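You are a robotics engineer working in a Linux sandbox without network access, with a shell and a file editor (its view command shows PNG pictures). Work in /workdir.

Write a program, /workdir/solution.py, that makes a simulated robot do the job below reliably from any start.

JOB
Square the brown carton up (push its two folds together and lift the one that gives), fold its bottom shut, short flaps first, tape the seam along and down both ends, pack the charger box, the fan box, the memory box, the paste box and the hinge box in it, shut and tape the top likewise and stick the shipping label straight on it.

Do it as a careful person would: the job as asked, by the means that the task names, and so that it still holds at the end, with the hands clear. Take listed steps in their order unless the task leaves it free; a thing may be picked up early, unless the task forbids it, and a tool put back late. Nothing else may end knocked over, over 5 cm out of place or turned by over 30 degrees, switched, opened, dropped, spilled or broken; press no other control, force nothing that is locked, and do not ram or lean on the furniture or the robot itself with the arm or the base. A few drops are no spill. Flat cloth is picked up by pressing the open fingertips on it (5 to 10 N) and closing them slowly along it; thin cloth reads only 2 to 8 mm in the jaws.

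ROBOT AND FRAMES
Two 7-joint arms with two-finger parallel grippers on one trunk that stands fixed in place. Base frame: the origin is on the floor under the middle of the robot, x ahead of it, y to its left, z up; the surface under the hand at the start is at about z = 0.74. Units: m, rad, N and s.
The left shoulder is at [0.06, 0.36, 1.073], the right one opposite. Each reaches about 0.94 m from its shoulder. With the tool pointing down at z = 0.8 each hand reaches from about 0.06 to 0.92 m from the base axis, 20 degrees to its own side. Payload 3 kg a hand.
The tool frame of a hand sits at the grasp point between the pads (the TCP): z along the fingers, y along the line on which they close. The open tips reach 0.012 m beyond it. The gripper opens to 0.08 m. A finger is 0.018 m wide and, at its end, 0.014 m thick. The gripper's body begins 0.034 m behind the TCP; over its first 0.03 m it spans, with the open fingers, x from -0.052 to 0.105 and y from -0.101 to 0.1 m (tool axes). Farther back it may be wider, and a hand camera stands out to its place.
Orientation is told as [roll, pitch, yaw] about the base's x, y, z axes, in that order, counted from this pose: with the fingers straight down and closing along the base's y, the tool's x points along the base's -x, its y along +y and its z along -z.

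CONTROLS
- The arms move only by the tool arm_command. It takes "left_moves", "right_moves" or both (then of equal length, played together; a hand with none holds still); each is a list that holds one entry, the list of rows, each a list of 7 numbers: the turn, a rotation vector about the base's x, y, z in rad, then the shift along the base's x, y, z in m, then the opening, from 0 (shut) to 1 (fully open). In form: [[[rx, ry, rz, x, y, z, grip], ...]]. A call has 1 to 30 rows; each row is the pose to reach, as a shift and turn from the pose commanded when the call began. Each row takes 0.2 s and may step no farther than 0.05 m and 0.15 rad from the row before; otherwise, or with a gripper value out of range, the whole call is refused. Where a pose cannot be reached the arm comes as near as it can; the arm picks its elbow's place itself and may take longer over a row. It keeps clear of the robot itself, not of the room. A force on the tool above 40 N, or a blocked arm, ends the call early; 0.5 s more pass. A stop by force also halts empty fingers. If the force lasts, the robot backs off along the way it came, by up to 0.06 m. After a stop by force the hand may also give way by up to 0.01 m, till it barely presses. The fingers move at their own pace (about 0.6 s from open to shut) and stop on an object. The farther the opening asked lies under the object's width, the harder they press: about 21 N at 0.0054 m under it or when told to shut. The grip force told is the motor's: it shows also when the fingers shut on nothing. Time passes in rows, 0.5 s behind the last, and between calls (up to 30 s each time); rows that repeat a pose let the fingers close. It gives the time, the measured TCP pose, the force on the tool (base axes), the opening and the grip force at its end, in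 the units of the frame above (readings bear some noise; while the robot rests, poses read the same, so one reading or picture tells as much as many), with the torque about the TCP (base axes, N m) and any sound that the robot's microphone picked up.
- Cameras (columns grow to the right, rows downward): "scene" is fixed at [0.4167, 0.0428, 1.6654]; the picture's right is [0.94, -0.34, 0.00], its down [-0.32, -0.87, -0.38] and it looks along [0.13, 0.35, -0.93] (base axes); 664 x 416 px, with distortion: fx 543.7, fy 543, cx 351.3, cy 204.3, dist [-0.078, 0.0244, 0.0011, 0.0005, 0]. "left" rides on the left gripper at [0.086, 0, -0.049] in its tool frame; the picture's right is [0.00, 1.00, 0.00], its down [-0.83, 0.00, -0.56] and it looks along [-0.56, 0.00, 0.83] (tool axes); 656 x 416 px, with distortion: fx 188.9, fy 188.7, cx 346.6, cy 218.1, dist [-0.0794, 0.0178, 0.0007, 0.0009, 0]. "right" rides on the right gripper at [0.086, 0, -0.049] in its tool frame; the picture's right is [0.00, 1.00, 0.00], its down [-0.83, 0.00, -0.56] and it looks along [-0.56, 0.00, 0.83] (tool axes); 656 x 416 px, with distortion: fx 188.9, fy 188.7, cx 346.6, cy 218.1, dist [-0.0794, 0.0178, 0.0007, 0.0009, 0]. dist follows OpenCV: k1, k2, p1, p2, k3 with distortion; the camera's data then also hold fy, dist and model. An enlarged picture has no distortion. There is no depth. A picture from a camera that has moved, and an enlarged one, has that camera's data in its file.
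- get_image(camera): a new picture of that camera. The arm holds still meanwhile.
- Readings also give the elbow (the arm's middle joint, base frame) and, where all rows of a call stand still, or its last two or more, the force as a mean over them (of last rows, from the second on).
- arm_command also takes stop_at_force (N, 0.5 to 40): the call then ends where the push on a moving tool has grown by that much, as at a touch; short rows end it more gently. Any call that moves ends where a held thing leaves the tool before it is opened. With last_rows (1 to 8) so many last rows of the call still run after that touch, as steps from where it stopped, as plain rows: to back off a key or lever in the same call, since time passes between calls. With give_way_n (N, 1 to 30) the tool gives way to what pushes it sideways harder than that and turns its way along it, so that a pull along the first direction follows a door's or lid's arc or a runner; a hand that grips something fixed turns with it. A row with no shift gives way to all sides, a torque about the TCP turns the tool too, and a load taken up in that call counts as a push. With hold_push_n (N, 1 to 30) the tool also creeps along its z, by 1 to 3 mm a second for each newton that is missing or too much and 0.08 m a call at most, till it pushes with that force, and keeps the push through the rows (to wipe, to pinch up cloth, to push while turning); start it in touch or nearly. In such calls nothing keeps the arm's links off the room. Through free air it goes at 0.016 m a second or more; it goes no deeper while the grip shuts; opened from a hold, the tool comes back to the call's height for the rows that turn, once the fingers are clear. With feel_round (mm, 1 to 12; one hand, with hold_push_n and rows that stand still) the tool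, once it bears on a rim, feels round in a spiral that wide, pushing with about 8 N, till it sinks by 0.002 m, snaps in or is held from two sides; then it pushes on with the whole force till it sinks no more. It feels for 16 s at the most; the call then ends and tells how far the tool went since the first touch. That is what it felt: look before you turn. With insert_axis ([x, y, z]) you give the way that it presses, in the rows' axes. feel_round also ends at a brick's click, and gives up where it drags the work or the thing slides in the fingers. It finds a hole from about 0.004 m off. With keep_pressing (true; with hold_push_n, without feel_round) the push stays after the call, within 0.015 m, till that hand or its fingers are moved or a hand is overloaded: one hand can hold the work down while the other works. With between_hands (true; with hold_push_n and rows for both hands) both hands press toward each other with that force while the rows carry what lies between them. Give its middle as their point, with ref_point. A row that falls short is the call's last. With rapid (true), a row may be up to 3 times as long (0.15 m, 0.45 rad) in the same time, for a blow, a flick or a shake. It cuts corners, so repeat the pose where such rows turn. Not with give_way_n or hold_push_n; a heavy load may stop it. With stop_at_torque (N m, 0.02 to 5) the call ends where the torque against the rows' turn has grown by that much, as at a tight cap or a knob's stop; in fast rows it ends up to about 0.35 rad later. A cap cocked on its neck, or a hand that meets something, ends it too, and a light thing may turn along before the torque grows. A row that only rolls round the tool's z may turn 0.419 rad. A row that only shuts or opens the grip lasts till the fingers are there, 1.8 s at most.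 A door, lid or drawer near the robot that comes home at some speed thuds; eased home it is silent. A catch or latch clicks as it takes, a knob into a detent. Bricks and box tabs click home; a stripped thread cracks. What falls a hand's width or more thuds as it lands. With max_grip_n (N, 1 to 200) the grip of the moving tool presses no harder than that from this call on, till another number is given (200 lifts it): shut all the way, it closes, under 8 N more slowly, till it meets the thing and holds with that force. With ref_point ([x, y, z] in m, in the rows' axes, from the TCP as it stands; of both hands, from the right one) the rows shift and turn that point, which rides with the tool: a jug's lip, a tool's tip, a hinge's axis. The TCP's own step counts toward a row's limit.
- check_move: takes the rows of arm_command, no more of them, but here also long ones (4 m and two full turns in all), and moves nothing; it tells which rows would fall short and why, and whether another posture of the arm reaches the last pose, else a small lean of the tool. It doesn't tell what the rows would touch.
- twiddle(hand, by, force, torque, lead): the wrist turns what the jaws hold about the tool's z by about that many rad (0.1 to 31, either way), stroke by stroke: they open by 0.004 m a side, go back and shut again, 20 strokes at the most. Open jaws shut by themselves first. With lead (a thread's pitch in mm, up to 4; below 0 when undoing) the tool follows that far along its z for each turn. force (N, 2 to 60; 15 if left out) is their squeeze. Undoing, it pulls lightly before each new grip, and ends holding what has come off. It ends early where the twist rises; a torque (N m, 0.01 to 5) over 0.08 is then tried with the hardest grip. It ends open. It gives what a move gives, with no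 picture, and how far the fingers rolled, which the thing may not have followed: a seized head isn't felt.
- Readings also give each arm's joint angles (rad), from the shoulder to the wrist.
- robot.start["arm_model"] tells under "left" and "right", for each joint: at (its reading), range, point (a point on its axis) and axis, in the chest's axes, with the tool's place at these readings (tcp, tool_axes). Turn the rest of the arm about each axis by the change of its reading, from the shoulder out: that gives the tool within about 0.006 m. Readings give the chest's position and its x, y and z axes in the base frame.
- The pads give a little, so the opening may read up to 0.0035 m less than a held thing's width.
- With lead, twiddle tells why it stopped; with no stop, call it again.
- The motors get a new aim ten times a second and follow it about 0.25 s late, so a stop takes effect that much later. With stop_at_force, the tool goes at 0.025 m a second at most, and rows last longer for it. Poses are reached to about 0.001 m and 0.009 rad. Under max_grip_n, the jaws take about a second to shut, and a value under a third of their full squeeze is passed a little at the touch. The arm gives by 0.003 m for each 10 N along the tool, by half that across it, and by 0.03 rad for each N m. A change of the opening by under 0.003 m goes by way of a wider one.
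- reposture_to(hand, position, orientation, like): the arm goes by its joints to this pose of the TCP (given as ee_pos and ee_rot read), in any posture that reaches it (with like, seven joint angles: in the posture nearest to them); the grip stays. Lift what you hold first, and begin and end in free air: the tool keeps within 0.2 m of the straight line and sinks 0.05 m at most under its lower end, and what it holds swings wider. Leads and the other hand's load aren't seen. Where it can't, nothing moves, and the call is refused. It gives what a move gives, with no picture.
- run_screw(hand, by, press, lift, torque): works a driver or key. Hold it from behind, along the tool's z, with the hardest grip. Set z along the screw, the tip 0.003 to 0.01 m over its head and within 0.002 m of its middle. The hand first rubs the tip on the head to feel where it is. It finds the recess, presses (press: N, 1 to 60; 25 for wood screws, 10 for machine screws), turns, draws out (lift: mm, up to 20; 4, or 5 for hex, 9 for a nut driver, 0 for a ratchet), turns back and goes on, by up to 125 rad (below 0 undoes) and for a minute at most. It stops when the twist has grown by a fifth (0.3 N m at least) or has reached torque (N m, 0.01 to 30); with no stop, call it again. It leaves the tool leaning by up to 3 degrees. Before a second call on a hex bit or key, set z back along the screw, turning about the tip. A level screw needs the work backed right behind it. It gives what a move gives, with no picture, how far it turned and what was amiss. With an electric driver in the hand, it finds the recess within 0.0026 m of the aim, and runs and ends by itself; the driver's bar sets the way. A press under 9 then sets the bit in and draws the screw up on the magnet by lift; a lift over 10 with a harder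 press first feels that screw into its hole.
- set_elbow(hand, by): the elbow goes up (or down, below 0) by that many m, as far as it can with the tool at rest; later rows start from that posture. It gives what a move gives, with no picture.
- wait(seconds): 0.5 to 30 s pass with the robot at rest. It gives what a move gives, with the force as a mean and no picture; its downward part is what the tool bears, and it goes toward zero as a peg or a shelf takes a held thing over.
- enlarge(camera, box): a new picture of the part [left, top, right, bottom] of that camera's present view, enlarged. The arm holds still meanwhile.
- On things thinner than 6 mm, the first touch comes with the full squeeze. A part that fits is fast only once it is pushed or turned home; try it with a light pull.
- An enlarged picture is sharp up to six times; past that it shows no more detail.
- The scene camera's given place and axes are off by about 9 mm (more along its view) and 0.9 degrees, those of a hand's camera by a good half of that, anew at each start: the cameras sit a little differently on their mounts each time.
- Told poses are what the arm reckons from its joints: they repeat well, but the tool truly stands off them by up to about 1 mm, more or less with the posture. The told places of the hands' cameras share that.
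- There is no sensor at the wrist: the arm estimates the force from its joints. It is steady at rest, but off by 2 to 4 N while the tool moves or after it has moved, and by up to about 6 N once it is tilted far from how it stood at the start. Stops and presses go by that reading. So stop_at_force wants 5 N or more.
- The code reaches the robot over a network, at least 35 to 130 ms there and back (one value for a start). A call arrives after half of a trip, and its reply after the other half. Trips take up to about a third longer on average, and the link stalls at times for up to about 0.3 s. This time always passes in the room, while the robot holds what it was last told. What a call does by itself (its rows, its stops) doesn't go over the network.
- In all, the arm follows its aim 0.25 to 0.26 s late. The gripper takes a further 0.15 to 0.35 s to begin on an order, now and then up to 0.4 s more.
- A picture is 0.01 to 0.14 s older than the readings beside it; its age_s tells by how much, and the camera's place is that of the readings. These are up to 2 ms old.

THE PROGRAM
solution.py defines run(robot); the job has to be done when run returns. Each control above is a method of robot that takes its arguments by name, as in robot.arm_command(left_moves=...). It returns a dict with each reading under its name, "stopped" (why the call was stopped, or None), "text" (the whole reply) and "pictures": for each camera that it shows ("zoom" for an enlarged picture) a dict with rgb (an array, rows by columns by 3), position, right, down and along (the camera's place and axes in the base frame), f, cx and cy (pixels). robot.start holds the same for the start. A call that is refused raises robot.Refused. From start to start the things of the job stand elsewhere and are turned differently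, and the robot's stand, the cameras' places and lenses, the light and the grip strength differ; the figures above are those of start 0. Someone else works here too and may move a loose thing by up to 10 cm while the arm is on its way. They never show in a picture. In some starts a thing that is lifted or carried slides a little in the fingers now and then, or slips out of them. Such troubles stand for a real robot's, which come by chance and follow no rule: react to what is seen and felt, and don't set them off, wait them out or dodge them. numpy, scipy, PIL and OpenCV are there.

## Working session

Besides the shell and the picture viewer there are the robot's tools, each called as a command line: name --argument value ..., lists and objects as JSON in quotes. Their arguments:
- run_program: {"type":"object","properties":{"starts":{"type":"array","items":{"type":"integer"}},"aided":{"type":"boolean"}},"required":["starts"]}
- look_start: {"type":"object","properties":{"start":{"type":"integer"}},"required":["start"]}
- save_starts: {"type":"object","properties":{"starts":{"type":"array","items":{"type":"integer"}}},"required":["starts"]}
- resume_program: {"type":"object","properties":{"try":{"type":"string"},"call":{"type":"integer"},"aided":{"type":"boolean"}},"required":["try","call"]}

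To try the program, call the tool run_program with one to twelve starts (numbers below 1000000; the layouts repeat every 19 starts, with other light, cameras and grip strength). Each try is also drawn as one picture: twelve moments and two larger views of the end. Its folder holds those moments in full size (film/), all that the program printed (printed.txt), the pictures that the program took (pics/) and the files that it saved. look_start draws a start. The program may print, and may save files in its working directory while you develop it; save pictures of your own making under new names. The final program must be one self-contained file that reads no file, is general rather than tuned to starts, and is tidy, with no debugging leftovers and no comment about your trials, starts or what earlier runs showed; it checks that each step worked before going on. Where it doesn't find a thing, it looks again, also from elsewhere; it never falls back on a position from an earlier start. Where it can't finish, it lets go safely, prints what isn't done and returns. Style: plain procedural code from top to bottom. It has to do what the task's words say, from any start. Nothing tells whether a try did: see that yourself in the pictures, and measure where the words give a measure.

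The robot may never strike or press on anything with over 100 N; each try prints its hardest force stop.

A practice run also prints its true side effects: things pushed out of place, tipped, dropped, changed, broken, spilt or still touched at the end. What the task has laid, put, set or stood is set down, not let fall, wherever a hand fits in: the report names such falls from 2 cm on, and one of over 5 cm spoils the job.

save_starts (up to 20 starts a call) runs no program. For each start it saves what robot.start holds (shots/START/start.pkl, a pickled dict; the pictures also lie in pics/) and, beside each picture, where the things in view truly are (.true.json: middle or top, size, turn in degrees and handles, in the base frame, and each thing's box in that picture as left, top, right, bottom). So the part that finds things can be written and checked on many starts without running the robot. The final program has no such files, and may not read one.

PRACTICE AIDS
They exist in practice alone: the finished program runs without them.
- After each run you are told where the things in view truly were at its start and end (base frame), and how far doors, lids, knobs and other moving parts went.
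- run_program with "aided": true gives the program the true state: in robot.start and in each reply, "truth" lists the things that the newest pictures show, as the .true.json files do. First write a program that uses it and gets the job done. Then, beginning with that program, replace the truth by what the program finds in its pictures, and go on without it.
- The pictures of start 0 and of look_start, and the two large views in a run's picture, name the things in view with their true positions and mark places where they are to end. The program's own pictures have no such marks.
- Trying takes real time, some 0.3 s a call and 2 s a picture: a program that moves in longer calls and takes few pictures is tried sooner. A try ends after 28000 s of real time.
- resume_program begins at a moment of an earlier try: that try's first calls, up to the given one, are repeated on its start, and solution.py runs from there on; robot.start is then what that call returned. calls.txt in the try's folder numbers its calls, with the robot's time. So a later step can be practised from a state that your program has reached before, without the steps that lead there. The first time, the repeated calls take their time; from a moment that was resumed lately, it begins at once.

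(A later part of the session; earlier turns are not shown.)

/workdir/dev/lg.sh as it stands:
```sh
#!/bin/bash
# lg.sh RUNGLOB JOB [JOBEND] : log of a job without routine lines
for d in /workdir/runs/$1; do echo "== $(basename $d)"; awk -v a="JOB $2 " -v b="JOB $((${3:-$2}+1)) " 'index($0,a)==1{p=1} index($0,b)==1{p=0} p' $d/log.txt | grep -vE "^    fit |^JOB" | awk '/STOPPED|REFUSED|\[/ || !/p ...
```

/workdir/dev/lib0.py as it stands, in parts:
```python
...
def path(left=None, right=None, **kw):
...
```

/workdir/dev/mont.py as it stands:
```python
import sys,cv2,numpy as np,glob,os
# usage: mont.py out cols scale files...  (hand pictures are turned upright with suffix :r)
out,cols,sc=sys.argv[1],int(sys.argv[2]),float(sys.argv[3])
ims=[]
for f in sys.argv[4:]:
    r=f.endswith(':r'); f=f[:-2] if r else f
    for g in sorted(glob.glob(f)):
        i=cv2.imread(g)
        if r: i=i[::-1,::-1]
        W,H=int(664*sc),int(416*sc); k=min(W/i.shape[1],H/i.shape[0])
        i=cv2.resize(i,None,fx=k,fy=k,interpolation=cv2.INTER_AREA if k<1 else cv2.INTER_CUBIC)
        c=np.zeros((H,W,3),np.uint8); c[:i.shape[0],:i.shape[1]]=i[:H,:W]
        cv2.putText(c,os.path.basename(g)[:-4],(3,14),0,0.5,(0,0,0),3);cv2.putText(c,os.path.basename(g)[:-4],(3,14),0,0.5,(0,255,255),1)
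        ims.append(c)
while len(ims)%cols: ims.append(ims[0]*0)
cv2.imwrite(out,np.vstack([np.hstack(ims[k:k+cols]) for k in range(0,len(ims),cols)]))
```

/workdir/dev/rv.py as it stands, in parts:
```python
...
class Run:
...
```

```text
truly, at the start (base frame, m): charger box middle [0.693, 0.482, 0.755], turned -118.0 degrees; brown carton inside top [0.461, 0.328, 0.818], turned -86.0 degrees; fan box middle [0.666, 0.35, 0.751], turned -119.0 degrees; memory box middle [0.695, 0.254, 0.749], turned -87.0 degrees; paste box middle [0.771, 0.342, 0.752], turned 101.0 degrees; hinge box middle [0.692, 0.128, 0.752], turned -57.0 degrees; shipping label middle [0.421, 0.53, 0.815], turned -75.0 degrees; red tape gun middle [0.552, -0.061, 0.769], turned 10.0 degrees; label feeder middle [0.446, 0.537, 0.777], turned -75.0 degrees; brown carton left bottom flap middle [0.418, 0.361, 0.748], turned to 0.0 degrees (shut 90.0, open 0.0); brown carton front bottom flap middle [0.417, 0.325, 0.742], turned to 0.0 degrees (shut 90.0, open 0.0); brown carton left wall middle [0.498, 0.366, 0.748], turned to 2.0 degrees (shut 90.0, open 0.0); brown carton back top flap middle [0.594, 0.187, 0.751], turned to 0.0 degrees (shut 90.0, open 0.0); brown carton right wall middle [0.512, 0.146, 0.744], turned to 2.0 degrees (shut 90.0, open 0.0); brown carton back wall middle [0.51, 0.181, 0.751], turned to 178.0 degrees (shut 90.0, open 0.0); brown carton right bottom flap middle [0.433, 0.141, 0.744], turned to -0.0 degrees (shut 90.0, open 0.0)
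truly, at the end (base frame, m): brown carton middle [0.443, 0.441, 0.861], turned -159.0 degrees; charger box middle [0.693, 0.482, 0.755], turned -118.0 degrees; brown carton inside top [0.471, 0.369, 0.901], turned -159.0 degrees; fan box middle [0.666, 0.35, 0.751], turned -119.0 degrees; shipping label middle [0.421, 0.53, 0.815], turned -75.0 degrees; brown carton front bottom flap middle [0.445, 0.434, 0.945], turned to 10.0 degrees (shut 90.0, open 0.0); brown carton back bottom flap middle [0.496, 0.304, 0.945], turned to 10.2 degrees (shut 90.0, open 0.0); brown carton left bottom flap middle [0.539, 0.396, 0.909], turned to 81.2 degrees (shut 90.0, open 0.0); brown carton right bottom flap middle [0.401, 0.342, 0.897], turned to 99.5 degrees (shut 90.0, open 0.0); brown carton back wall middle [0.498, 0.297, 0.861], turned to 90.2 degrees (shut 90.0, open 0.0); brown carton right wall middle [0.366, 0.328, 0.861], turned to 89.8 degrees (shut 90.0, open 0.0); brown carton front top flap middle [0.443, 0.44, 0.778], turned to 1.2 degrees (shut 90.0, open 0.0); brown carton back top flap middle [0.498, 0.297, 0.778], turned to -0.0 degrees (shut 90.0, open 0.0); brown carton right top flap middle [0.366, 0.328, 0.782], turned to -0.0 degrees (shut 90.0, open 0.0); label feeder middle [0.446, 0.537, 0.777], turned -75.0 degrees
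truly, parts that move: brown carton left bottom flap turns from 90 (shut) to 0 (open) degrees: 0 at the start, 0 to 134.4 on the way, 81.2 at the end; brown carton front bottom flap turns from 90 (shut) to 0 (open) degrees: 0 at the start, -0.5 to 24.7 on the way, 10 at the end; brown carton left wall turns from 90 (shut) to 0 (open) degrees: 2 at the start, 2 to 135 on the way, 90 at the end; brown carton back top flap turns from 90 (shut) to 0 (open) degrees: 0 at the start, -0.6 to 1.4 on the way, -0 at the end; brown carton right wall turns from 90 (shut) to 0 (open) degrees: 2 at the start, 2 to 100.6 on the way, 89.8 at the end; brown carton back wall turns from 90 (shut) to 0 (open) degrees: 178 at the start, 45 to 178 on the way, 90.2 at the end; brown carton right bottom flap turns from 90 (shut) to 0 (open) degrees: -0 at the start, -0 to 164.9 on the way, 99.5 at the end; brown carton left top flap turns from 90 (shut) to 0 (open) degrees: 0 at the start, 0 to 0.3 on the way, 0.3 at the end
Trouble in folding the bottom: stopped in row 18 (right hand): the force on the tool passed its limit at 50 N (the readings are from after the stop); the commanded pose is now the measured one.
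Trouble in folding the bottom: stopped in row 19 (left hand): the force on the tool passed its limit at 48 N (the readings are from after the stop); the commanded pose is now the measured one.
Trouble in folding the bottom: stopped in row 18 (left hand): the force on the tool passed its limit at 46 N (the readings are from after the stop); the commanded pose is now the measured one.
Trouble in folding the bottom: stopped in row 18 (right hand): the force on the tool passed its limit at 48 N (the readings are from after the stop); the commanded pose is now the measured one.
Trouble in folding the bottom: stopped in row 18 (left hand): the force on the tool passed its limit at 46 N (the readings are from after the stop); the commanded pose is now the measured one.
Trouble in folding the bottom: stopped in row 18 (left hand): the force on the tool passed its limit at 46 N (the readings are from after the stop); the commanded pose is now the measured one.
Trouble in folding the bottom: stopped in row 19 (left hand): the force on the tool passed its limit at 46 N (the readings are from after the stop); the commanded pose is now the measured one.
Trouble in folding the bottom: stopped in row 18 (left hand): the force on the tool passed its limit at 48 N (the readings are from after the stop); the commanded pose is now the measured one.
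Trouble in folding the bottom: stopped in row 18 (left hand): the force on the tool passed its limit at 44 N (the readings are from after the stop); the commanded pose is now the measured one.
Not done: folding the bottom, taping the bottom, turning the carton over, packing the memory box, packing the paste box, packing the charger box, packing the fan box, packing the hinge box, folding the top, taping the top, sticking the label on, pressing the label down.

start 115: the program ran to its end; ended at 931 s after 418 calls; force stops 0; side effects: none; picture: runs/070_start115/film.png
truly, at the start (base frame, m): brown carton middle [0.513, 0.215, 0.742], turned -90.0 degrees; charger box middle [0.722, 0.395, 0.755], turned 28.0 degrees; brown carton inside top [0.473, 0.215, 0.818], turned -90.0 degrees; fan box middle [0.698, 0.235, 0.751], turned -88.0 degrees; memory box middle [0.698, 0.135, 0.749], turned -89.0 degrees; paste box middle [0.659, 0.029, 0.752], turned -92.0 degrees; hinge box middle [0.731, -0.008, 0.752], turned -15.0 degrees; shipping label middle [0.523, 0.44, 0.815], turned -90.0 degrees; label feeder middle [0.549, 0.44, 0.777], turned -90.0 degrees; brown carton left bottom flap middle [0.433, 0.25, 0.748], turned to 0.0 degrees (shut 90.0, open 0.0); brown carton back bottom flap middle [0.429, 0.065, 0.751], turned to 0.0 degrees (shut 90.0, open 0.0); brown carton left wall middle [0.513, 0.25, 0.748], turned to 2.0 degrees (shut 90.0, open 0.0); brown carton back wall middle [0.513, 0.065, 0.751], turned to 178.0 degrees (shut 90.0, open 0.0); brown carton front bottom flap middle [0.429, 0.215, 0.742], turned to 0.0 degrees (shut 90.0, open 0.0); brown carton left top flap middle [0.593, 0.25, 0.748], turned to 0.0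 degrees (shut 90.0, open 0.0); red tape gun middle [0.552, -0.161, 0.769], turned 10.0 degrees
truly, at the end (base frame, m): brown carton middle [0.479, 0.181, 0.787], turned 12.0 degrees; charger box middle [0.503, 0.117, 0.76], turned 104.0 degrees; shipping label middle [0.49, 0.143, 0.835], turned -78.0 degrees; brown carton back top flap middle [0.504, 0.068, 0.833], turned to 90.3 degrees (shut 90.0, open 0.0); brown carton left top flap middle [0.423, 0.09, 0.829], turned to 90.0 degrees (shut 90.0, open 0.0); brown carton back wall middle [0.512, 0.03, 0.787], turned to 90.3 degrees (shut 90.0, open 0.0); brown carton right top flap middle [0.567, 0.121, 0.829], turned to 90.0 degrees (shut 90.0, open 0.0); brown carton front top flap middle [0.487, 0.143, 0.833], turned to 90.3 degrees (shut 90.0, open 0.0); brown carton left wall middle [0.386, 0.082, 0.787], turned to 89.7 degrees (shut 90.0, open 0.0); red tape gun middle [0.555, -0.159, 0.769], turned 10.0 degrees; brown carton right wall middle [0.605, 0.128, 0.787], turned to 89.7 degrees (shut 90.0, open 0.0); brown carton right bottom flap middle [0.567, 0.121, 0.745], turned to 89.7 degrees (shut 90.0, open 0.0); red plug middle [0.578, -0.311, 0.745], turned -90.0 degrees
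truly, parts that move: brown carton left bottom flap turns from 90 (shut) to 0 (open) degrees: 0 at the start, 0 to 141.6 on the way, 89.7 at the end; brown carton back bottom flap turns from 90 (shut) to 0 (open) degrees: 0 at the start, -0.4 to 90.4 on the way, 90 at the end; brown carton left wall turns from 90 (shut) to 0 (open) degrees: 2 at the start, 2 to 135 on the way, 89.7 at the end; brown carton back wall turns from 90 (shut) to 0 (open) degrees: 178 at the start, 45 to 178 on the way, 90.3 at the end; brown carton front bottom flap turns from 90 (shut) to 0 (open) degrees: 0 at the start, -0.4 to 90.3 on the way, 90 at the end; brown carton left top flap turns from 90 (shut) to 0 (open) degrees: 0 at the start, -90.2 to 146.8 on the way, 90 at the end; brown carton front top flap turns from 90 (shut) to 0 (open) degrees: 0 at the start, -81.7 to 90.3 on the way, 90.3 at the end; brown carton back top flap turns from 90 (shut) to 0 (open) degrees: 0 at the start, -80.5 to 90.3 on the way, 90.3 at the end
The carton is packed, taped and labelled.

start 116: the program ran to its end; ended at 999 s after 456 calls; force stops 0; side effects: none; picture: runs/070_start116/film.png
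truly, at the start (base frame, m): charger box middle [0.722, 0.459, 0.755], turned 0.0 degrees; brown carton inside top [0.498, 0.205, 0.818], turned -106.0 degrees; fan box middle [0.756, 0.162, 0.751], turned -39.0 degrees; memory box middle [0.677, 0.376, 0.749], turned 98.0 degrees; paste box middle [0.765, 0.035, 0.752], turned -91.0 degrees; hinge box middle [0.678, -0.002, 0.752], turned -13.0 degrees; shipping label middle [0.486, 0.436, 0.815], turned -115.0 degrees; label feeder middle [0.51, 0.425, 0.777], turned -115.0 degrees; yellow lead middle [0.469, -0.466, 0.743]; brown carton left bottom flap middle [0.47, 0.25, 0.748], turned to 0.0 degrees (shut 90.0, open 0.0); yellow plug middle [0.58, -0.497, 0.746], turned -90.0 degrees; blue plug middle [0.578, -0.559, 0.744], turned -90.0 degrees; brown carton front bottom flap middle [0.456, 0.217, 0.742], turned to 0.0 degrees (shut 90.0, open 0.0); yellow plug middle [0.58, -0.435, 0.746], turned -90.0 degrees; red lead middle [0.469, -0.342, 0.743]; brown carton left wall middle [0.546, 0.227, 0.748], turned to 2.0 degrees (shut 90.0, open 0.0)
truly, at the end (base frame, m): brown carton middle [0.474, 0.181, 0.787], turned 11.0 degrees; charger box middle [0.498, 0.113, 0.758], turned 100.0 degrees; shipping label middle [0.483, 0.143, 0.835], turned -79.0 degrees; brown carton back top flap middle [0.497, 0.068, 0.833], turned to 90.2 degrees (shut 90.0, open 0.0); brown carton left top flap middle [0.417, 0.092, 0.829], turned to 90.0 degrees (shut 90.0, open 0.0); brown carton back wall middle [0.505, 0.031, 0.787], turned to 90.3 degrees (shut 90.0, open 0.0); brown carton right top flap middle [0.562, 0.121, 0.829], turned to 90.0 degrees (shut 90.0, open 0.0); brown carton front top flap middle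 [0.482, 0.144, 0.833], turned to 90.3 degrees (shut 90.0, open 0.0); brown carton left wall middle [0.38, 0.084, 0.787], turned to 89.7 degrees (shut 90.0, open 0.0); red tape gun middle [0.555, -0.157, 0.769], turned 10.0 degrees; brown carton right wall middle [0.599, 0.128, 0.787], turned to 89.7 degrees (shut 90.0, open 0.0); brown carton right bottom flap middle [0.562, 0.121, 0.745], turned to 89.7 degrees (shut 90.0, open 0.0); red plug middle [0.578, -0.311, 0.745], turned -90.0 degrees
truly, parts that move: brown carton left bottom flap turns from 90 (shut) to 0 (open) degrees: 0 at the start, 0 to 146.8 on the way, 89.7 at the end; brown carton front bottom flap turns from 90 (shut) to 0 (open) degrees: 0 at the start, 0 to 90.3 on the way, 90 at the end; brown carton left wall turns from 90 (shut) to 0 (open) degrees: 2 at the start, 2 to 135 on the way, 89.7 at the end; brown carton left top flap turns from 90 (shut) to 0 (open) degrees: 0 at the start, -89.6 to 138.8 on the way, 90 at the end; brown carton front top flap turns from 90 (shut) to 0 (open) degrees: 0 at the start, -80.8 to 90.3 on the way, 90.3 at the end; brown carton back bottom flap turns from 90 (shut) to 0 (open) degrees: 0 at the start, -0.2 to 90.3 on the way, 90 at the end; brown carton right bottom flap turns from 90 (shut) to 0 (open) degrees: -0 at the start, -0 to 147.2 on the way, 89.7 at the end; brown carton back wall turns from 90 (shut) to 0 (open) degrees: 178 at the start, 45 to 178 on the way, 90.3 at the end
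Trouble in packing the fan box: the fan has moved.
The carton is packed, taped and labelled.

start 117: the program ran to its end; ended at 912 s after 421 calls; force stops 0; side effects: none; picture: runs/070_start117/film.png
truly, at the start (base frame, m): charger box middle [0.721, 0.431, 0.755], turned 147.0 degrees; brown carton inside top [0.519, 0.196, 0.818], turned -99.0 degrees; fan box middle [0.741, 0.264, 0.751], turned -81.0 degrees; memory box middle [0.741, 0.159, 0.749], turned 110.0 degrees; paste box middle [0.749, 0.046, 0.752], turned 50.0 degrees; hinge box middle [0.87, -0.048, 0.752], turned -116.0 degrees; shipping label middle [0.527, 0.425, 0.815], turned -103.0 degrees; red tape gun middle [0.602, -0.161, 0.769], turned 10.0 degrees; brown carton right wall middle [0.529, 0.007, 0.744], turned to 2.0 degrees (shut 90.0, open 0.0); brown carton right top flap middle [0.608, -0.006, 0.744], turned to -0.0 degrees (shut 90.0, open 0.0); brown carton left bottom flap middle [0.485, 0.237, 0.748], turned to 0.0 degrees (shut 90.0, open 0.0); brown carton back wall middle [0.535, 0.041, 0.751], turned to 178.0 degrees (shut 90.0, open 0.0); label feeder middle [0.552, 0.419, 0.777], turned -103.0 degrees; brown carton back top flap middle [0.617, 0.028, 0.751], turned to 0.0 degrees (shut 90.0, open 0.0); brown carton front bottom flap middle [0.476, 0.203, 0.742], turned to 0.0 degrees (shut 90.0, open 0.0); brown carton right bottom flap middle [0.45, 0.019, 0.744], turned to -0.0 degrees (shut 90.0, open 0.0)
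truly, at the end (base frame, m): brown carton middle [0.525, 0.181, 0.787], turned 12.0 degrees; charger box middle [0.548, 0.12, 0.76], turned 112.0 degrees; shipping label middle [0.536, 0.144, 0.835], turned -77.0 degrees; brown carton back top flap middle [0.552, 0.068, 0.833], turned to 90.3 degrees (shut 90.0, open 0.0); brown carton left top flap middle [0.471, 0.09, 0.829], turned to 90.0 degrees (shut 90.0, open 0.0); brown carton back wall middle [0.56, 0.031, 0.787], turned to 90.5 degrees (shut 90.0, open 0.0); brown carton right top flap middle [0.615, 0.121, 0.829], turned to 90.0 degrees (shut 90.0, open 0.0); brown carton front top flap middle [0.534, 0.143, 0.833], turned to 90.3 degrees (shut 90.0, open 0.0); brown carton left wall middle [0.433, 0.081, 0.787], turned to 89.5 degrees (shut 90.0, open 0.0); red tape gun middle [0.602, -0.157, 0.769], turned 10.0 degrees; brown carton right wall middle [0.652, 0.13, 0.787], turned to 89.5 degrees (shut 90.0, open 0.0); brown carton back bottom flap middle [0.552, 0.068, 0.742], turned to 90.0 degrees (shut 90.0, open 0.0); brown carton right bottom flap middle [0.615, 0.121, 0.745], turned to 89.7 degrees (shut 90.0, open 0.0); red plug middle [0.628, -0.311, 0.745], turned -90.0 degrees
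truly, parts that move: brown carton right wall turns from 90 (shut) to 0 (open) degrees: 2 at the start, 2 to 135 on the way, 89.5 at the end; brown carton right top flap turns from 90 (shut) to 0 (open) degrees: -0 at the start, -90.4 to 146.4 on the way, 90 at the end; brown carton left bottom flap turns from 90 (shut) to 0 (open) degrees: 0 at the start, 0 to 147.3 on the way, 89.7 at the end; brown carton back wall turns from 90 (shut) to 0 (open) degrees: 178 at the start, 45 to 178 on the way, 90.5 at the end; brown carton back top flap turns from 90 (shut) to 0 (open) degrees: 0 at the start, -81.5 to 90.3 on the way, 90.3 at the end; brown carton front bottom flap turns from 90 (shut) to 0 (open) degrees: 0 at the start, -0.3 to 90.3 on the way, 90 at the end; brown carton right bottom flap turns from 90 (shut) to 0 (open) degrees: -0 at the start, -0 to 148.2 on the way, 89.7 at the end; brown carton left wall turns from 90 (shut) to 0 (open) degrees: 2 at the start, 2 to 135 on the way, 89.5 at the end
The carton is packed, taped and labelled.
```

```bash
cd /workdir; W=190 N=42 dev/lg.sh '070_start114' 1 2; python3 - <<'E'
import sys; sys.path.insert(0,'/workdir/dev')
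from rv import *
R=Run('070_start114'); print([(n,v['camera'][0],v['file'][-14:-4]) for n,v in R.V.items() if 30<n<80])
E
```

```text
== 070_start114
    plan_squaring ['(0.4300,0.1955,-12.0)', {1: -1, -1: 1}] 
#21 t55 rp draw_flat:9<square_up:4 l q(0.0,0.2,-0.1,2.2,0.3,1.0,-0.2) dq0.00
#22 t57 rp draw_flat:9<square_up:4 r q(0.9,0.5,0.0,1.8,0.0,0.8,0.2) dq0.01
    locate True flat (0.5061,0.2522,3.3) ERR(0,-4) -0.7  
#26 t65 mv draw_flat:16 |l F(-2,-1,2) o0.0 |r e(0,-1,0) F(1,0,-1) o0.0
    locate True flat (0.4313,0.1997,-11.1) ERR(-1,-1) -0.1  
#32 t75 rp stand_up:3<square_up:5 r q(0.7,0.1,0.0,2.3,0.4,0.9,-0.9) dq0.10
#33 t80 rp stand_up:3<square_up:5 l q(0.2,-0.0,-0.4,2.5,0.0,1.1,1.3) dq0.17
#35 t88 mv stand_up:4 |l e(1,3,0) F(3,8,0) o4.0 |r e(0,-4,1) F(-2,-10,2) o4.8
#36 t95 mv stand_up:9 |l e(0,1,0) F(0,2,2) o4.2 |r e(1,-1,-1) F(-1,-1,-1) o4.8
#37 t102 mv stand_up:9 |l e(0,1,0) F(1,2,2) o4.0 |r e(0,0,-1) F(0,-2,-1) o4.8
#38 t106 mv stand_up:9 |l e(3,7,1) F(6,16,3) o3.6 |r e(1,-7,-1) F(-3,-17,1) o4.4
#39 t116 wait stand_up:10 |l e(3,7,0) F(5,14,4) o3.6 |r e(1,-6,-1) F(-4,-16,0) o4.4
#40 t123 mv stand_up:11 |l F(-1,-3,2) o4.0 |r F(1,0,-1) o4.8
#41 t126 mv stand_up:11 |l e(0,0,-1) F(1,-1,2) o4.0 |r e(1,-1,0) F(0,1,0) o4.8
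    locate True bottom (0.4181,0.2135,41.3,-9.2,0.2,0.4,1.6,1.4) ERR(10,9) 0.3 bbf=0 btf=0 bw=79 fbf=0 lbf=0 ltf=0 lw=101 rbf=0 rw=101 
    best_place ['(0.4650,0.2155,12.0)'] 
    locate True bottom (0.4180,0.2136,41.2,-9.4,1.6,1.3) ERR(10,9) 0.2 bbf=0 bw=79 fbf=0 lbf=0 lw=101 rbf=0 rw=101 
#51 t159 rp move_carton:15<fold_short_flaps:2 r q(0.6,0.0,0.3,2.1,-0.1,0.8,0.3) dq0.21
#52 t163 rp move_carton:15<fold_short_flaps:2 l q(0.0,-0.5,0.0,2.6,0.2,1.2,0.7) dq0.02
#54 t167 mv move_carton:16 |l F(2,0,1) o3.2 |r F(0,0,1) o3.2
#55 t173 mv move_carton:18 |l F(-1,1,0) o40.1 |r F(2,2,-1) o40.1
    locate True bottom (0.4674,0.2156,13.4,-6.2,1.5,1.0,0.1,1.0) ERR(9,3) 0.4 bbf=-0 bw=82 fbf=-0 lbf=0 lw=98 rbf=0 rw=98 
#61 t184 rp push_flaps:3<fold_short_flaps:5 r q(1.0,0.1,0.2,2.0,-0.2,0.9,-0.5) dq0.05
#62 t186 rp push_flaps:3<fold_short_flaps:5 l q(-0.0,0.2,0.2,1.9,0.0,1.2,-1.2) dq0.02
#64 t193 mv push_flaps:4 |l e(-1,0,1) F(-5,1,5) o80.0 |r e(2,1,3) F(3,2,4) o80.0
#65 t216 wait push_flaps:5 |l e(-1,0,1) F(-4,0,4) o80.0 |r e(2,0,3) F(4,3,4) o80.0
#66 t217 mv push_flaps:7 |l e(0,0,1) F(-1,0,2) o79.8 |r e(1,0,0) F(2,2,-1) o80.0
    locate True bottom (0.4760,0.2166,13.8,0.4,87.8,88.3,-0.9,0.1) ERR(1,0) 0.8 bbf=-0 btf=1 bw=89 fbf=-0 lbf=81 lw=91 rbf=101 rw=91 
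    shows bottom 0.04 
    shows bottom 0.00 
#72 t226 rp push_flaps:3<fold_shut:7 r q(0.9,0.2,-0.2,1.8,0.3,1.0,-1.2) dq0.03
#73 t227 rp push_flaps:3<fold_shut:7 l q(-0.2,-0.5,0.1,2.6,0.4,1.0,-1.6) dq0.01
#75 t233 mv push_flaps:4 |l e(-1,21,54) F(-1,7,4) o32.1 |r e(13,-22,54) F(1,-7,4) o32.8 STOPPED stopped in row 18 (right hand): the force on the tool passed its limit at 50 N 
TROUBLE follow<follow<push_flaps stopped in row 18 (right hand): the force on the tool passed its limit at 50 N (the readings are from after the stop); the commanded pose is now the m
#79 t235 wait let_go:2 |l e(0,-1,0) F(-1,5,3) o32.1 |r F(2,-4,3) o32.3
#80 t236 mv let_go:8 |l F(-1,4,4) o47.7
#81 t238 mv let_go:9 |l e(-1,-2,-1) F(1,-1,1) o48.1
#82 t239 mv let_go:8 |r F(2,0,-2) o48.3
#83 t241 mv let_go:9 |r F(0,0,0) o48.3
    locate True bottom (0.4772,0.2341,15.1,1.5,85.7,87.2,6.8,8.1) ERR(-1,-1) 1.1 bbf=8 btf=0 bw=90 fbf=8 ftf=1 lbf=81 lw=90 rbf=100 rtf=-0 rw=90 
#89 t249 rp push_flaps:3<fold_shut:7 r q(0.9,0.3,-0.2,1.8,0.3,1.0,-1.2) dq0.01
[(31, 'r', '/038_right'), (45, 'l', 's/059_left'), (46, 'r', '/060_right'), (49, 'l', 's/064_left'), (50, 'r', '/065_right'), (59, 'l', 's/076_left'), (60, 'r', '/077_right'), (70, 'l', 's/089_left'), (71, 'r', '/090_right'), (76, 's', '/096_scene'), (77, 'l', 's/097_left'), (78, 'r', '/098_right')]
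```

```bash
cd /workdir; d=runs/070_start114/pics; python3 dev/mont.py /tmp/m.png 2 1.1 $d/089_left.png $d/090_right.png $d/097_left.png $d/098_right.png; for f in runs/06[2]*/log.txt runs/070*/log.txt runs/059*/log.txt; do echo -n "$(dirname $f | cut -c6-) "; awk '/^JOB 2 /{p=1} /^JOB 3 /{p=0} p&&/locate True bottom/{a=b; b=$0} p&&/shows bottom/{print a " -> " b; exit}' $f | sed -e 's/locate True bottom //g' -e 's/(cpu [0-9.]*)//g' -e 's/ [bf][bt]f=[-0-9]*//g' -e 's/ [br]w=[0-9]*//g' -e 's/ [lr]tf=[-0-9]*//g' -e 's/  */ /g' -e 's/(0.[0-9]*,0.[0-9]*,/(/g'; done
```

```text
062_start52  (19.6,-7.7,2.4,2.5,0.7,2.6) ERR(12,5) 0.6 lbf=0 lw=99 rbf=-0 -> (19.9,0.5,87.3,90.0,-1.1,0.6) ERR(1,1) 0.9 lbf=93 lw=91 rbf=86 
062_start53  (12.8,-8.5,0.4,-0.2,-0.4) ERR(11,4) 0.8 lbf=0 lw=99 rbf=0 -> (12.8,0.4,86.8,88.3,-1.0,-0.4) ERR(-0,0) 0.8 lbf=87 lw=90 rbf=92 
062_start54  (19.3,-8.0,1.0,3.7,-0.1,4.5) ERR(12,4) 1.3 lbf=0 lw=99 rbf=-0 -> (20.1,1.3,88.8,93.5,-1.2,0.9) ERR(-0,-1) 1.1 lbf=89 lw=90 rbf=90 
062_start55  (1.0,-8.3,1.8,1.1,2.7) ERR(13,2) 1.0 lbf=0 lw=99 rbf=-0 -> (1.4,0.5,89.0,89.7,1.5) ERR(0,0) 0.4 lbf=88 lw=90 rbf=90 
062_start56  (12.9,-8.4,1.4,-0.5,0.2,0.8) ERR(12,5) -0.1 lbf=0 lw=99 rbf=0 -> (13.7,1.2,88.3,89.1,-1.0) ERR(-1,1) 0.7 lbf=91 lw=89 rbf=88 
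062_start58  (11.8,-3.8,0.5,0.9) ERR(5,2) -0.2 lbf=0 lw=94 rbf=-0 -> (12.1,0.7,88.1,88.9,-1.2,0.7) ERR(-0,-1) 0.1 lbf=90 lw=90 rbf=88 
062_start60  (13.3,-7.8,0.4,0.8,0.2,0.3) ERR(11,4) 1.3 lbf=0 lw=99 rbf=-0 -> (13.3,-0.2,87.6,88.9,-0.6) ERR(1,1) 0.3 lbf=88 lw=91 rbf=91 
062_start61  (13.0,-7.4,1.5,0.6,0.9,1.3) ERR(11,4) -0.0 lbf=0 lw=99 rbf=-0 -> (13.8,1.3,88.0,89.9,-0.6,0.7) ERR(-1,0) 0.8 lbf=89 lw=89 rbf=90 
062_start64  (13.0,-7.9,1.1,0.3,-0.7,1.7) ERR(11,2) 1.0 lbf=0 lw=98 rbf=-0 -> (13.3,88.0,89.2,-1.4,1.0) ERR(1,-1) 0.3 lbf=88 lw=90 rbf=90 
062_start69  (19.1,-6.8,0.7,-0.8,0.2,0.3) ERR(8,4) 1.1 lbf=0 lw=97 rbf=-0 -> (19.1,0.2,87.6,88.1,-0.8) ERR(-0,1) 0.1 lbf=92 lw=90 rbf=87 
062_start81  (18.8,-7.2,-0.1,0.3,-0.6,0.6) ERR(106,41) -24.2 lbf=0 lw=98 rbf=0 -> (19.1,0.3,88.0,89.1,-0.8,0.4) ERR(105,41) -23.9 (old) lbf=90 lw=90 rbf=88 
070_start105  (13.1,-8.5,0.2,-0.1,-1.3,0.2) ERR(13,3) 1.1 lbf=0 lw=99 rbf=-0 -> (13.5,0.6,87.0,88.1,-1.7) ERR(1,-0) 0.5 lbf=88 lw=90 rbf=91 
070_start107  (19.4,-8.0,1.1,-1.7,0.3) ERR(11,4) 0.4 lbf=0 lw=99 rbf=-0 -> (19.6,87.0,87.7,-0.8,-0.5) ERR(2,-0) 0.6 lbf=88 lw=91 rbf=91 
070_start110  (12.6,-7.4,0.8,0.5,0.5) ERR(11,2) 0.6 lbf=0 lw=98 rbf=-0 -> (12.8,0.8,87.6,89.6,-0.4,0.5) ERR(1,-1) -0.2 lbf=85 lw=90 rbf=95 
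070_start111  (19.6,-8.8,1.8,3.0,1.2,2.4) ERR(12,5) 0.6 lbf=0 lw=99 rbf=0 -> (19.7,0.7,87.2,93.7,-1.4,1.0) ERR(1,0) 0.7 lbf=86 lw=90 rbf=94 
070_start112  (0.5,-3.0,1.2,0.6,-0.2,0.8) ERR(6,0) 0.5 lbf=0 lw=94 rbf=-0 -> (1.0,0.6,88.6,88.8,0.4,0.6) ERR(0,1) 1.0 lbf=87 lw=90 rbf=91 
070_start113  (13.0,-8.9,0.4,-0.6,0.6) ERR(13,4) -0.0 lbf=0 lw=99 rbf=-0 -> (13.2,0.6,87.5,88.7,-1.4,0.2) ERR(0,0) 0.2 lbf=91 lw=90 rbf=87 
070_start114  (13.4,-6.2,1.5,1.0,0.1,1.0) ERR(9,3) 0.4 lbf=0 lw=98 rbf=0 -> (13.8,0.4,87.8,88.3,-0.9,0.1) ERR(1,-0) 0.8 lbf=81 lw=91 rbf=101 
070_start115  (12.8,-6.4,1.0,2.5,-0.4,2.2) ERR(10,2) 0.8 lbf=0 lw=98 rbf=-0 -> (12.8,0.1,88.3,88.9,-1.0,1.3) ERR(1,-1) 0.8 lbf=86 lw=90 rbf=94 
070_start116  (13.2,-6.4,1.3,0.4,2.4) ERR(10,2) 1.2 lbf=0 lw=97 rbf=-0 -> (13.5,-0.3,89.0,90.5,-0.1,1.6) ERR(2,-1) 1.5 lbf=89 lw=91 rbf=89 
070_start117  (13.2,-5.8,1.9,0.4,0.4) ERR(11,3) 1.2 lbf=0 lw=97 rbf=-0 -> (13.6,0.1,88.3,88.0,-0.3) ERR(2,1) 0.6 lbf=90 lw=90 rbf=90 
059_start46  (14.3,-6.9,1.5,1.1,0.7,1.8) ERR(11,3) 2.3 lbf=0 lw=98 rbf=0 -> (14.7,-0.2,87.7,90.3,-0.2,0.8) ERR(2,-1) 1.7 lbf=88 lw=92 rbf=92 
059_start47  (13.1,-7.7,1.1,1.8,1.0,1.6) ERR(81,45) -27.9 lbf=0 lw=99 rbf=-0 -> (13.4,0.3,89.1,89.6,0.3,0.9) ERR(80,45) -27.6 (old) lbf=90 lw=90 rbf=88 
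059_start48  (13.4,-7.0,1.4,0.9,0.7,1.7) ERR(9,2) 1.4 lbf=0 lw=98 rbf=-0 -> (13.7,-0.2,88.8,89.7,-0.4,0.9) ERR(1,-0) 0.7 lbf=89 lw=91 rbf=90 
059_start49  (13.2,-8.3,-0.2,-0.7,0.7) ERR(11,2) 0.2 lbf=0 lw=99 rbf=0 -> (13.2,-0.2,86.8,88.2,-1.5,0.3) ERR(1,-1) 0.2 lbf=88 lw=91 rbf=90 
059_start50  (19.5,-8.9,0.7,-1.8,-0.3,0.4) ERR(13,5) 0.5 lbf=0 lw=99 rbf=0 -> (19.7,0.6,87.0,88.1,-1.6,-0.4) ERR(2,-1) 0.7 lbf=90 lw=90 rbf=89 
059_start51  (13.0,-3.7,2.5,0.2,1.1,-0.4) ERR(6,2) 1.0 lbf=0 lw=95 rbf=0 -> (13.6,0.5,87.8,88.9,0.6,-0.6) ERR(1,1) 0.6 lbf=88 lw=90 rbf=92 
059_start57  (13.0,-7.0,0.4,-1.0,-1.5,1.1) ERR(10,3) -0.0 lbf=0 lw=98 rbf=-0 -> (13.4,0.7,87.1,89.2,-2.6,0.7) ERR(1,-0) 0.4 lbf=93 lw=90 rbf=86 
059_start59  (12.4,-8.2,0.9,0.8,0.8) ERR(12,4) 0.4 lbf=0 lw=99 rbf=0 -> (13.1,1.2,88.2,87.8,0.3,-0.4) ERR(-2,1) 0.1 lbf=86 lw=89 rbf=92 
059_start62 059_start63  (18.7,-7.8,1.6,0.6,1.0,0.8) ERR(10,4) 0.7 lbf=0 lw=98 rbf=0 -> (19.0,0.4,87.5,87.6,-0.6,-0.3) ERR(-1,-0) -0.0 lbf=91 lw=90 rbf=87 
```

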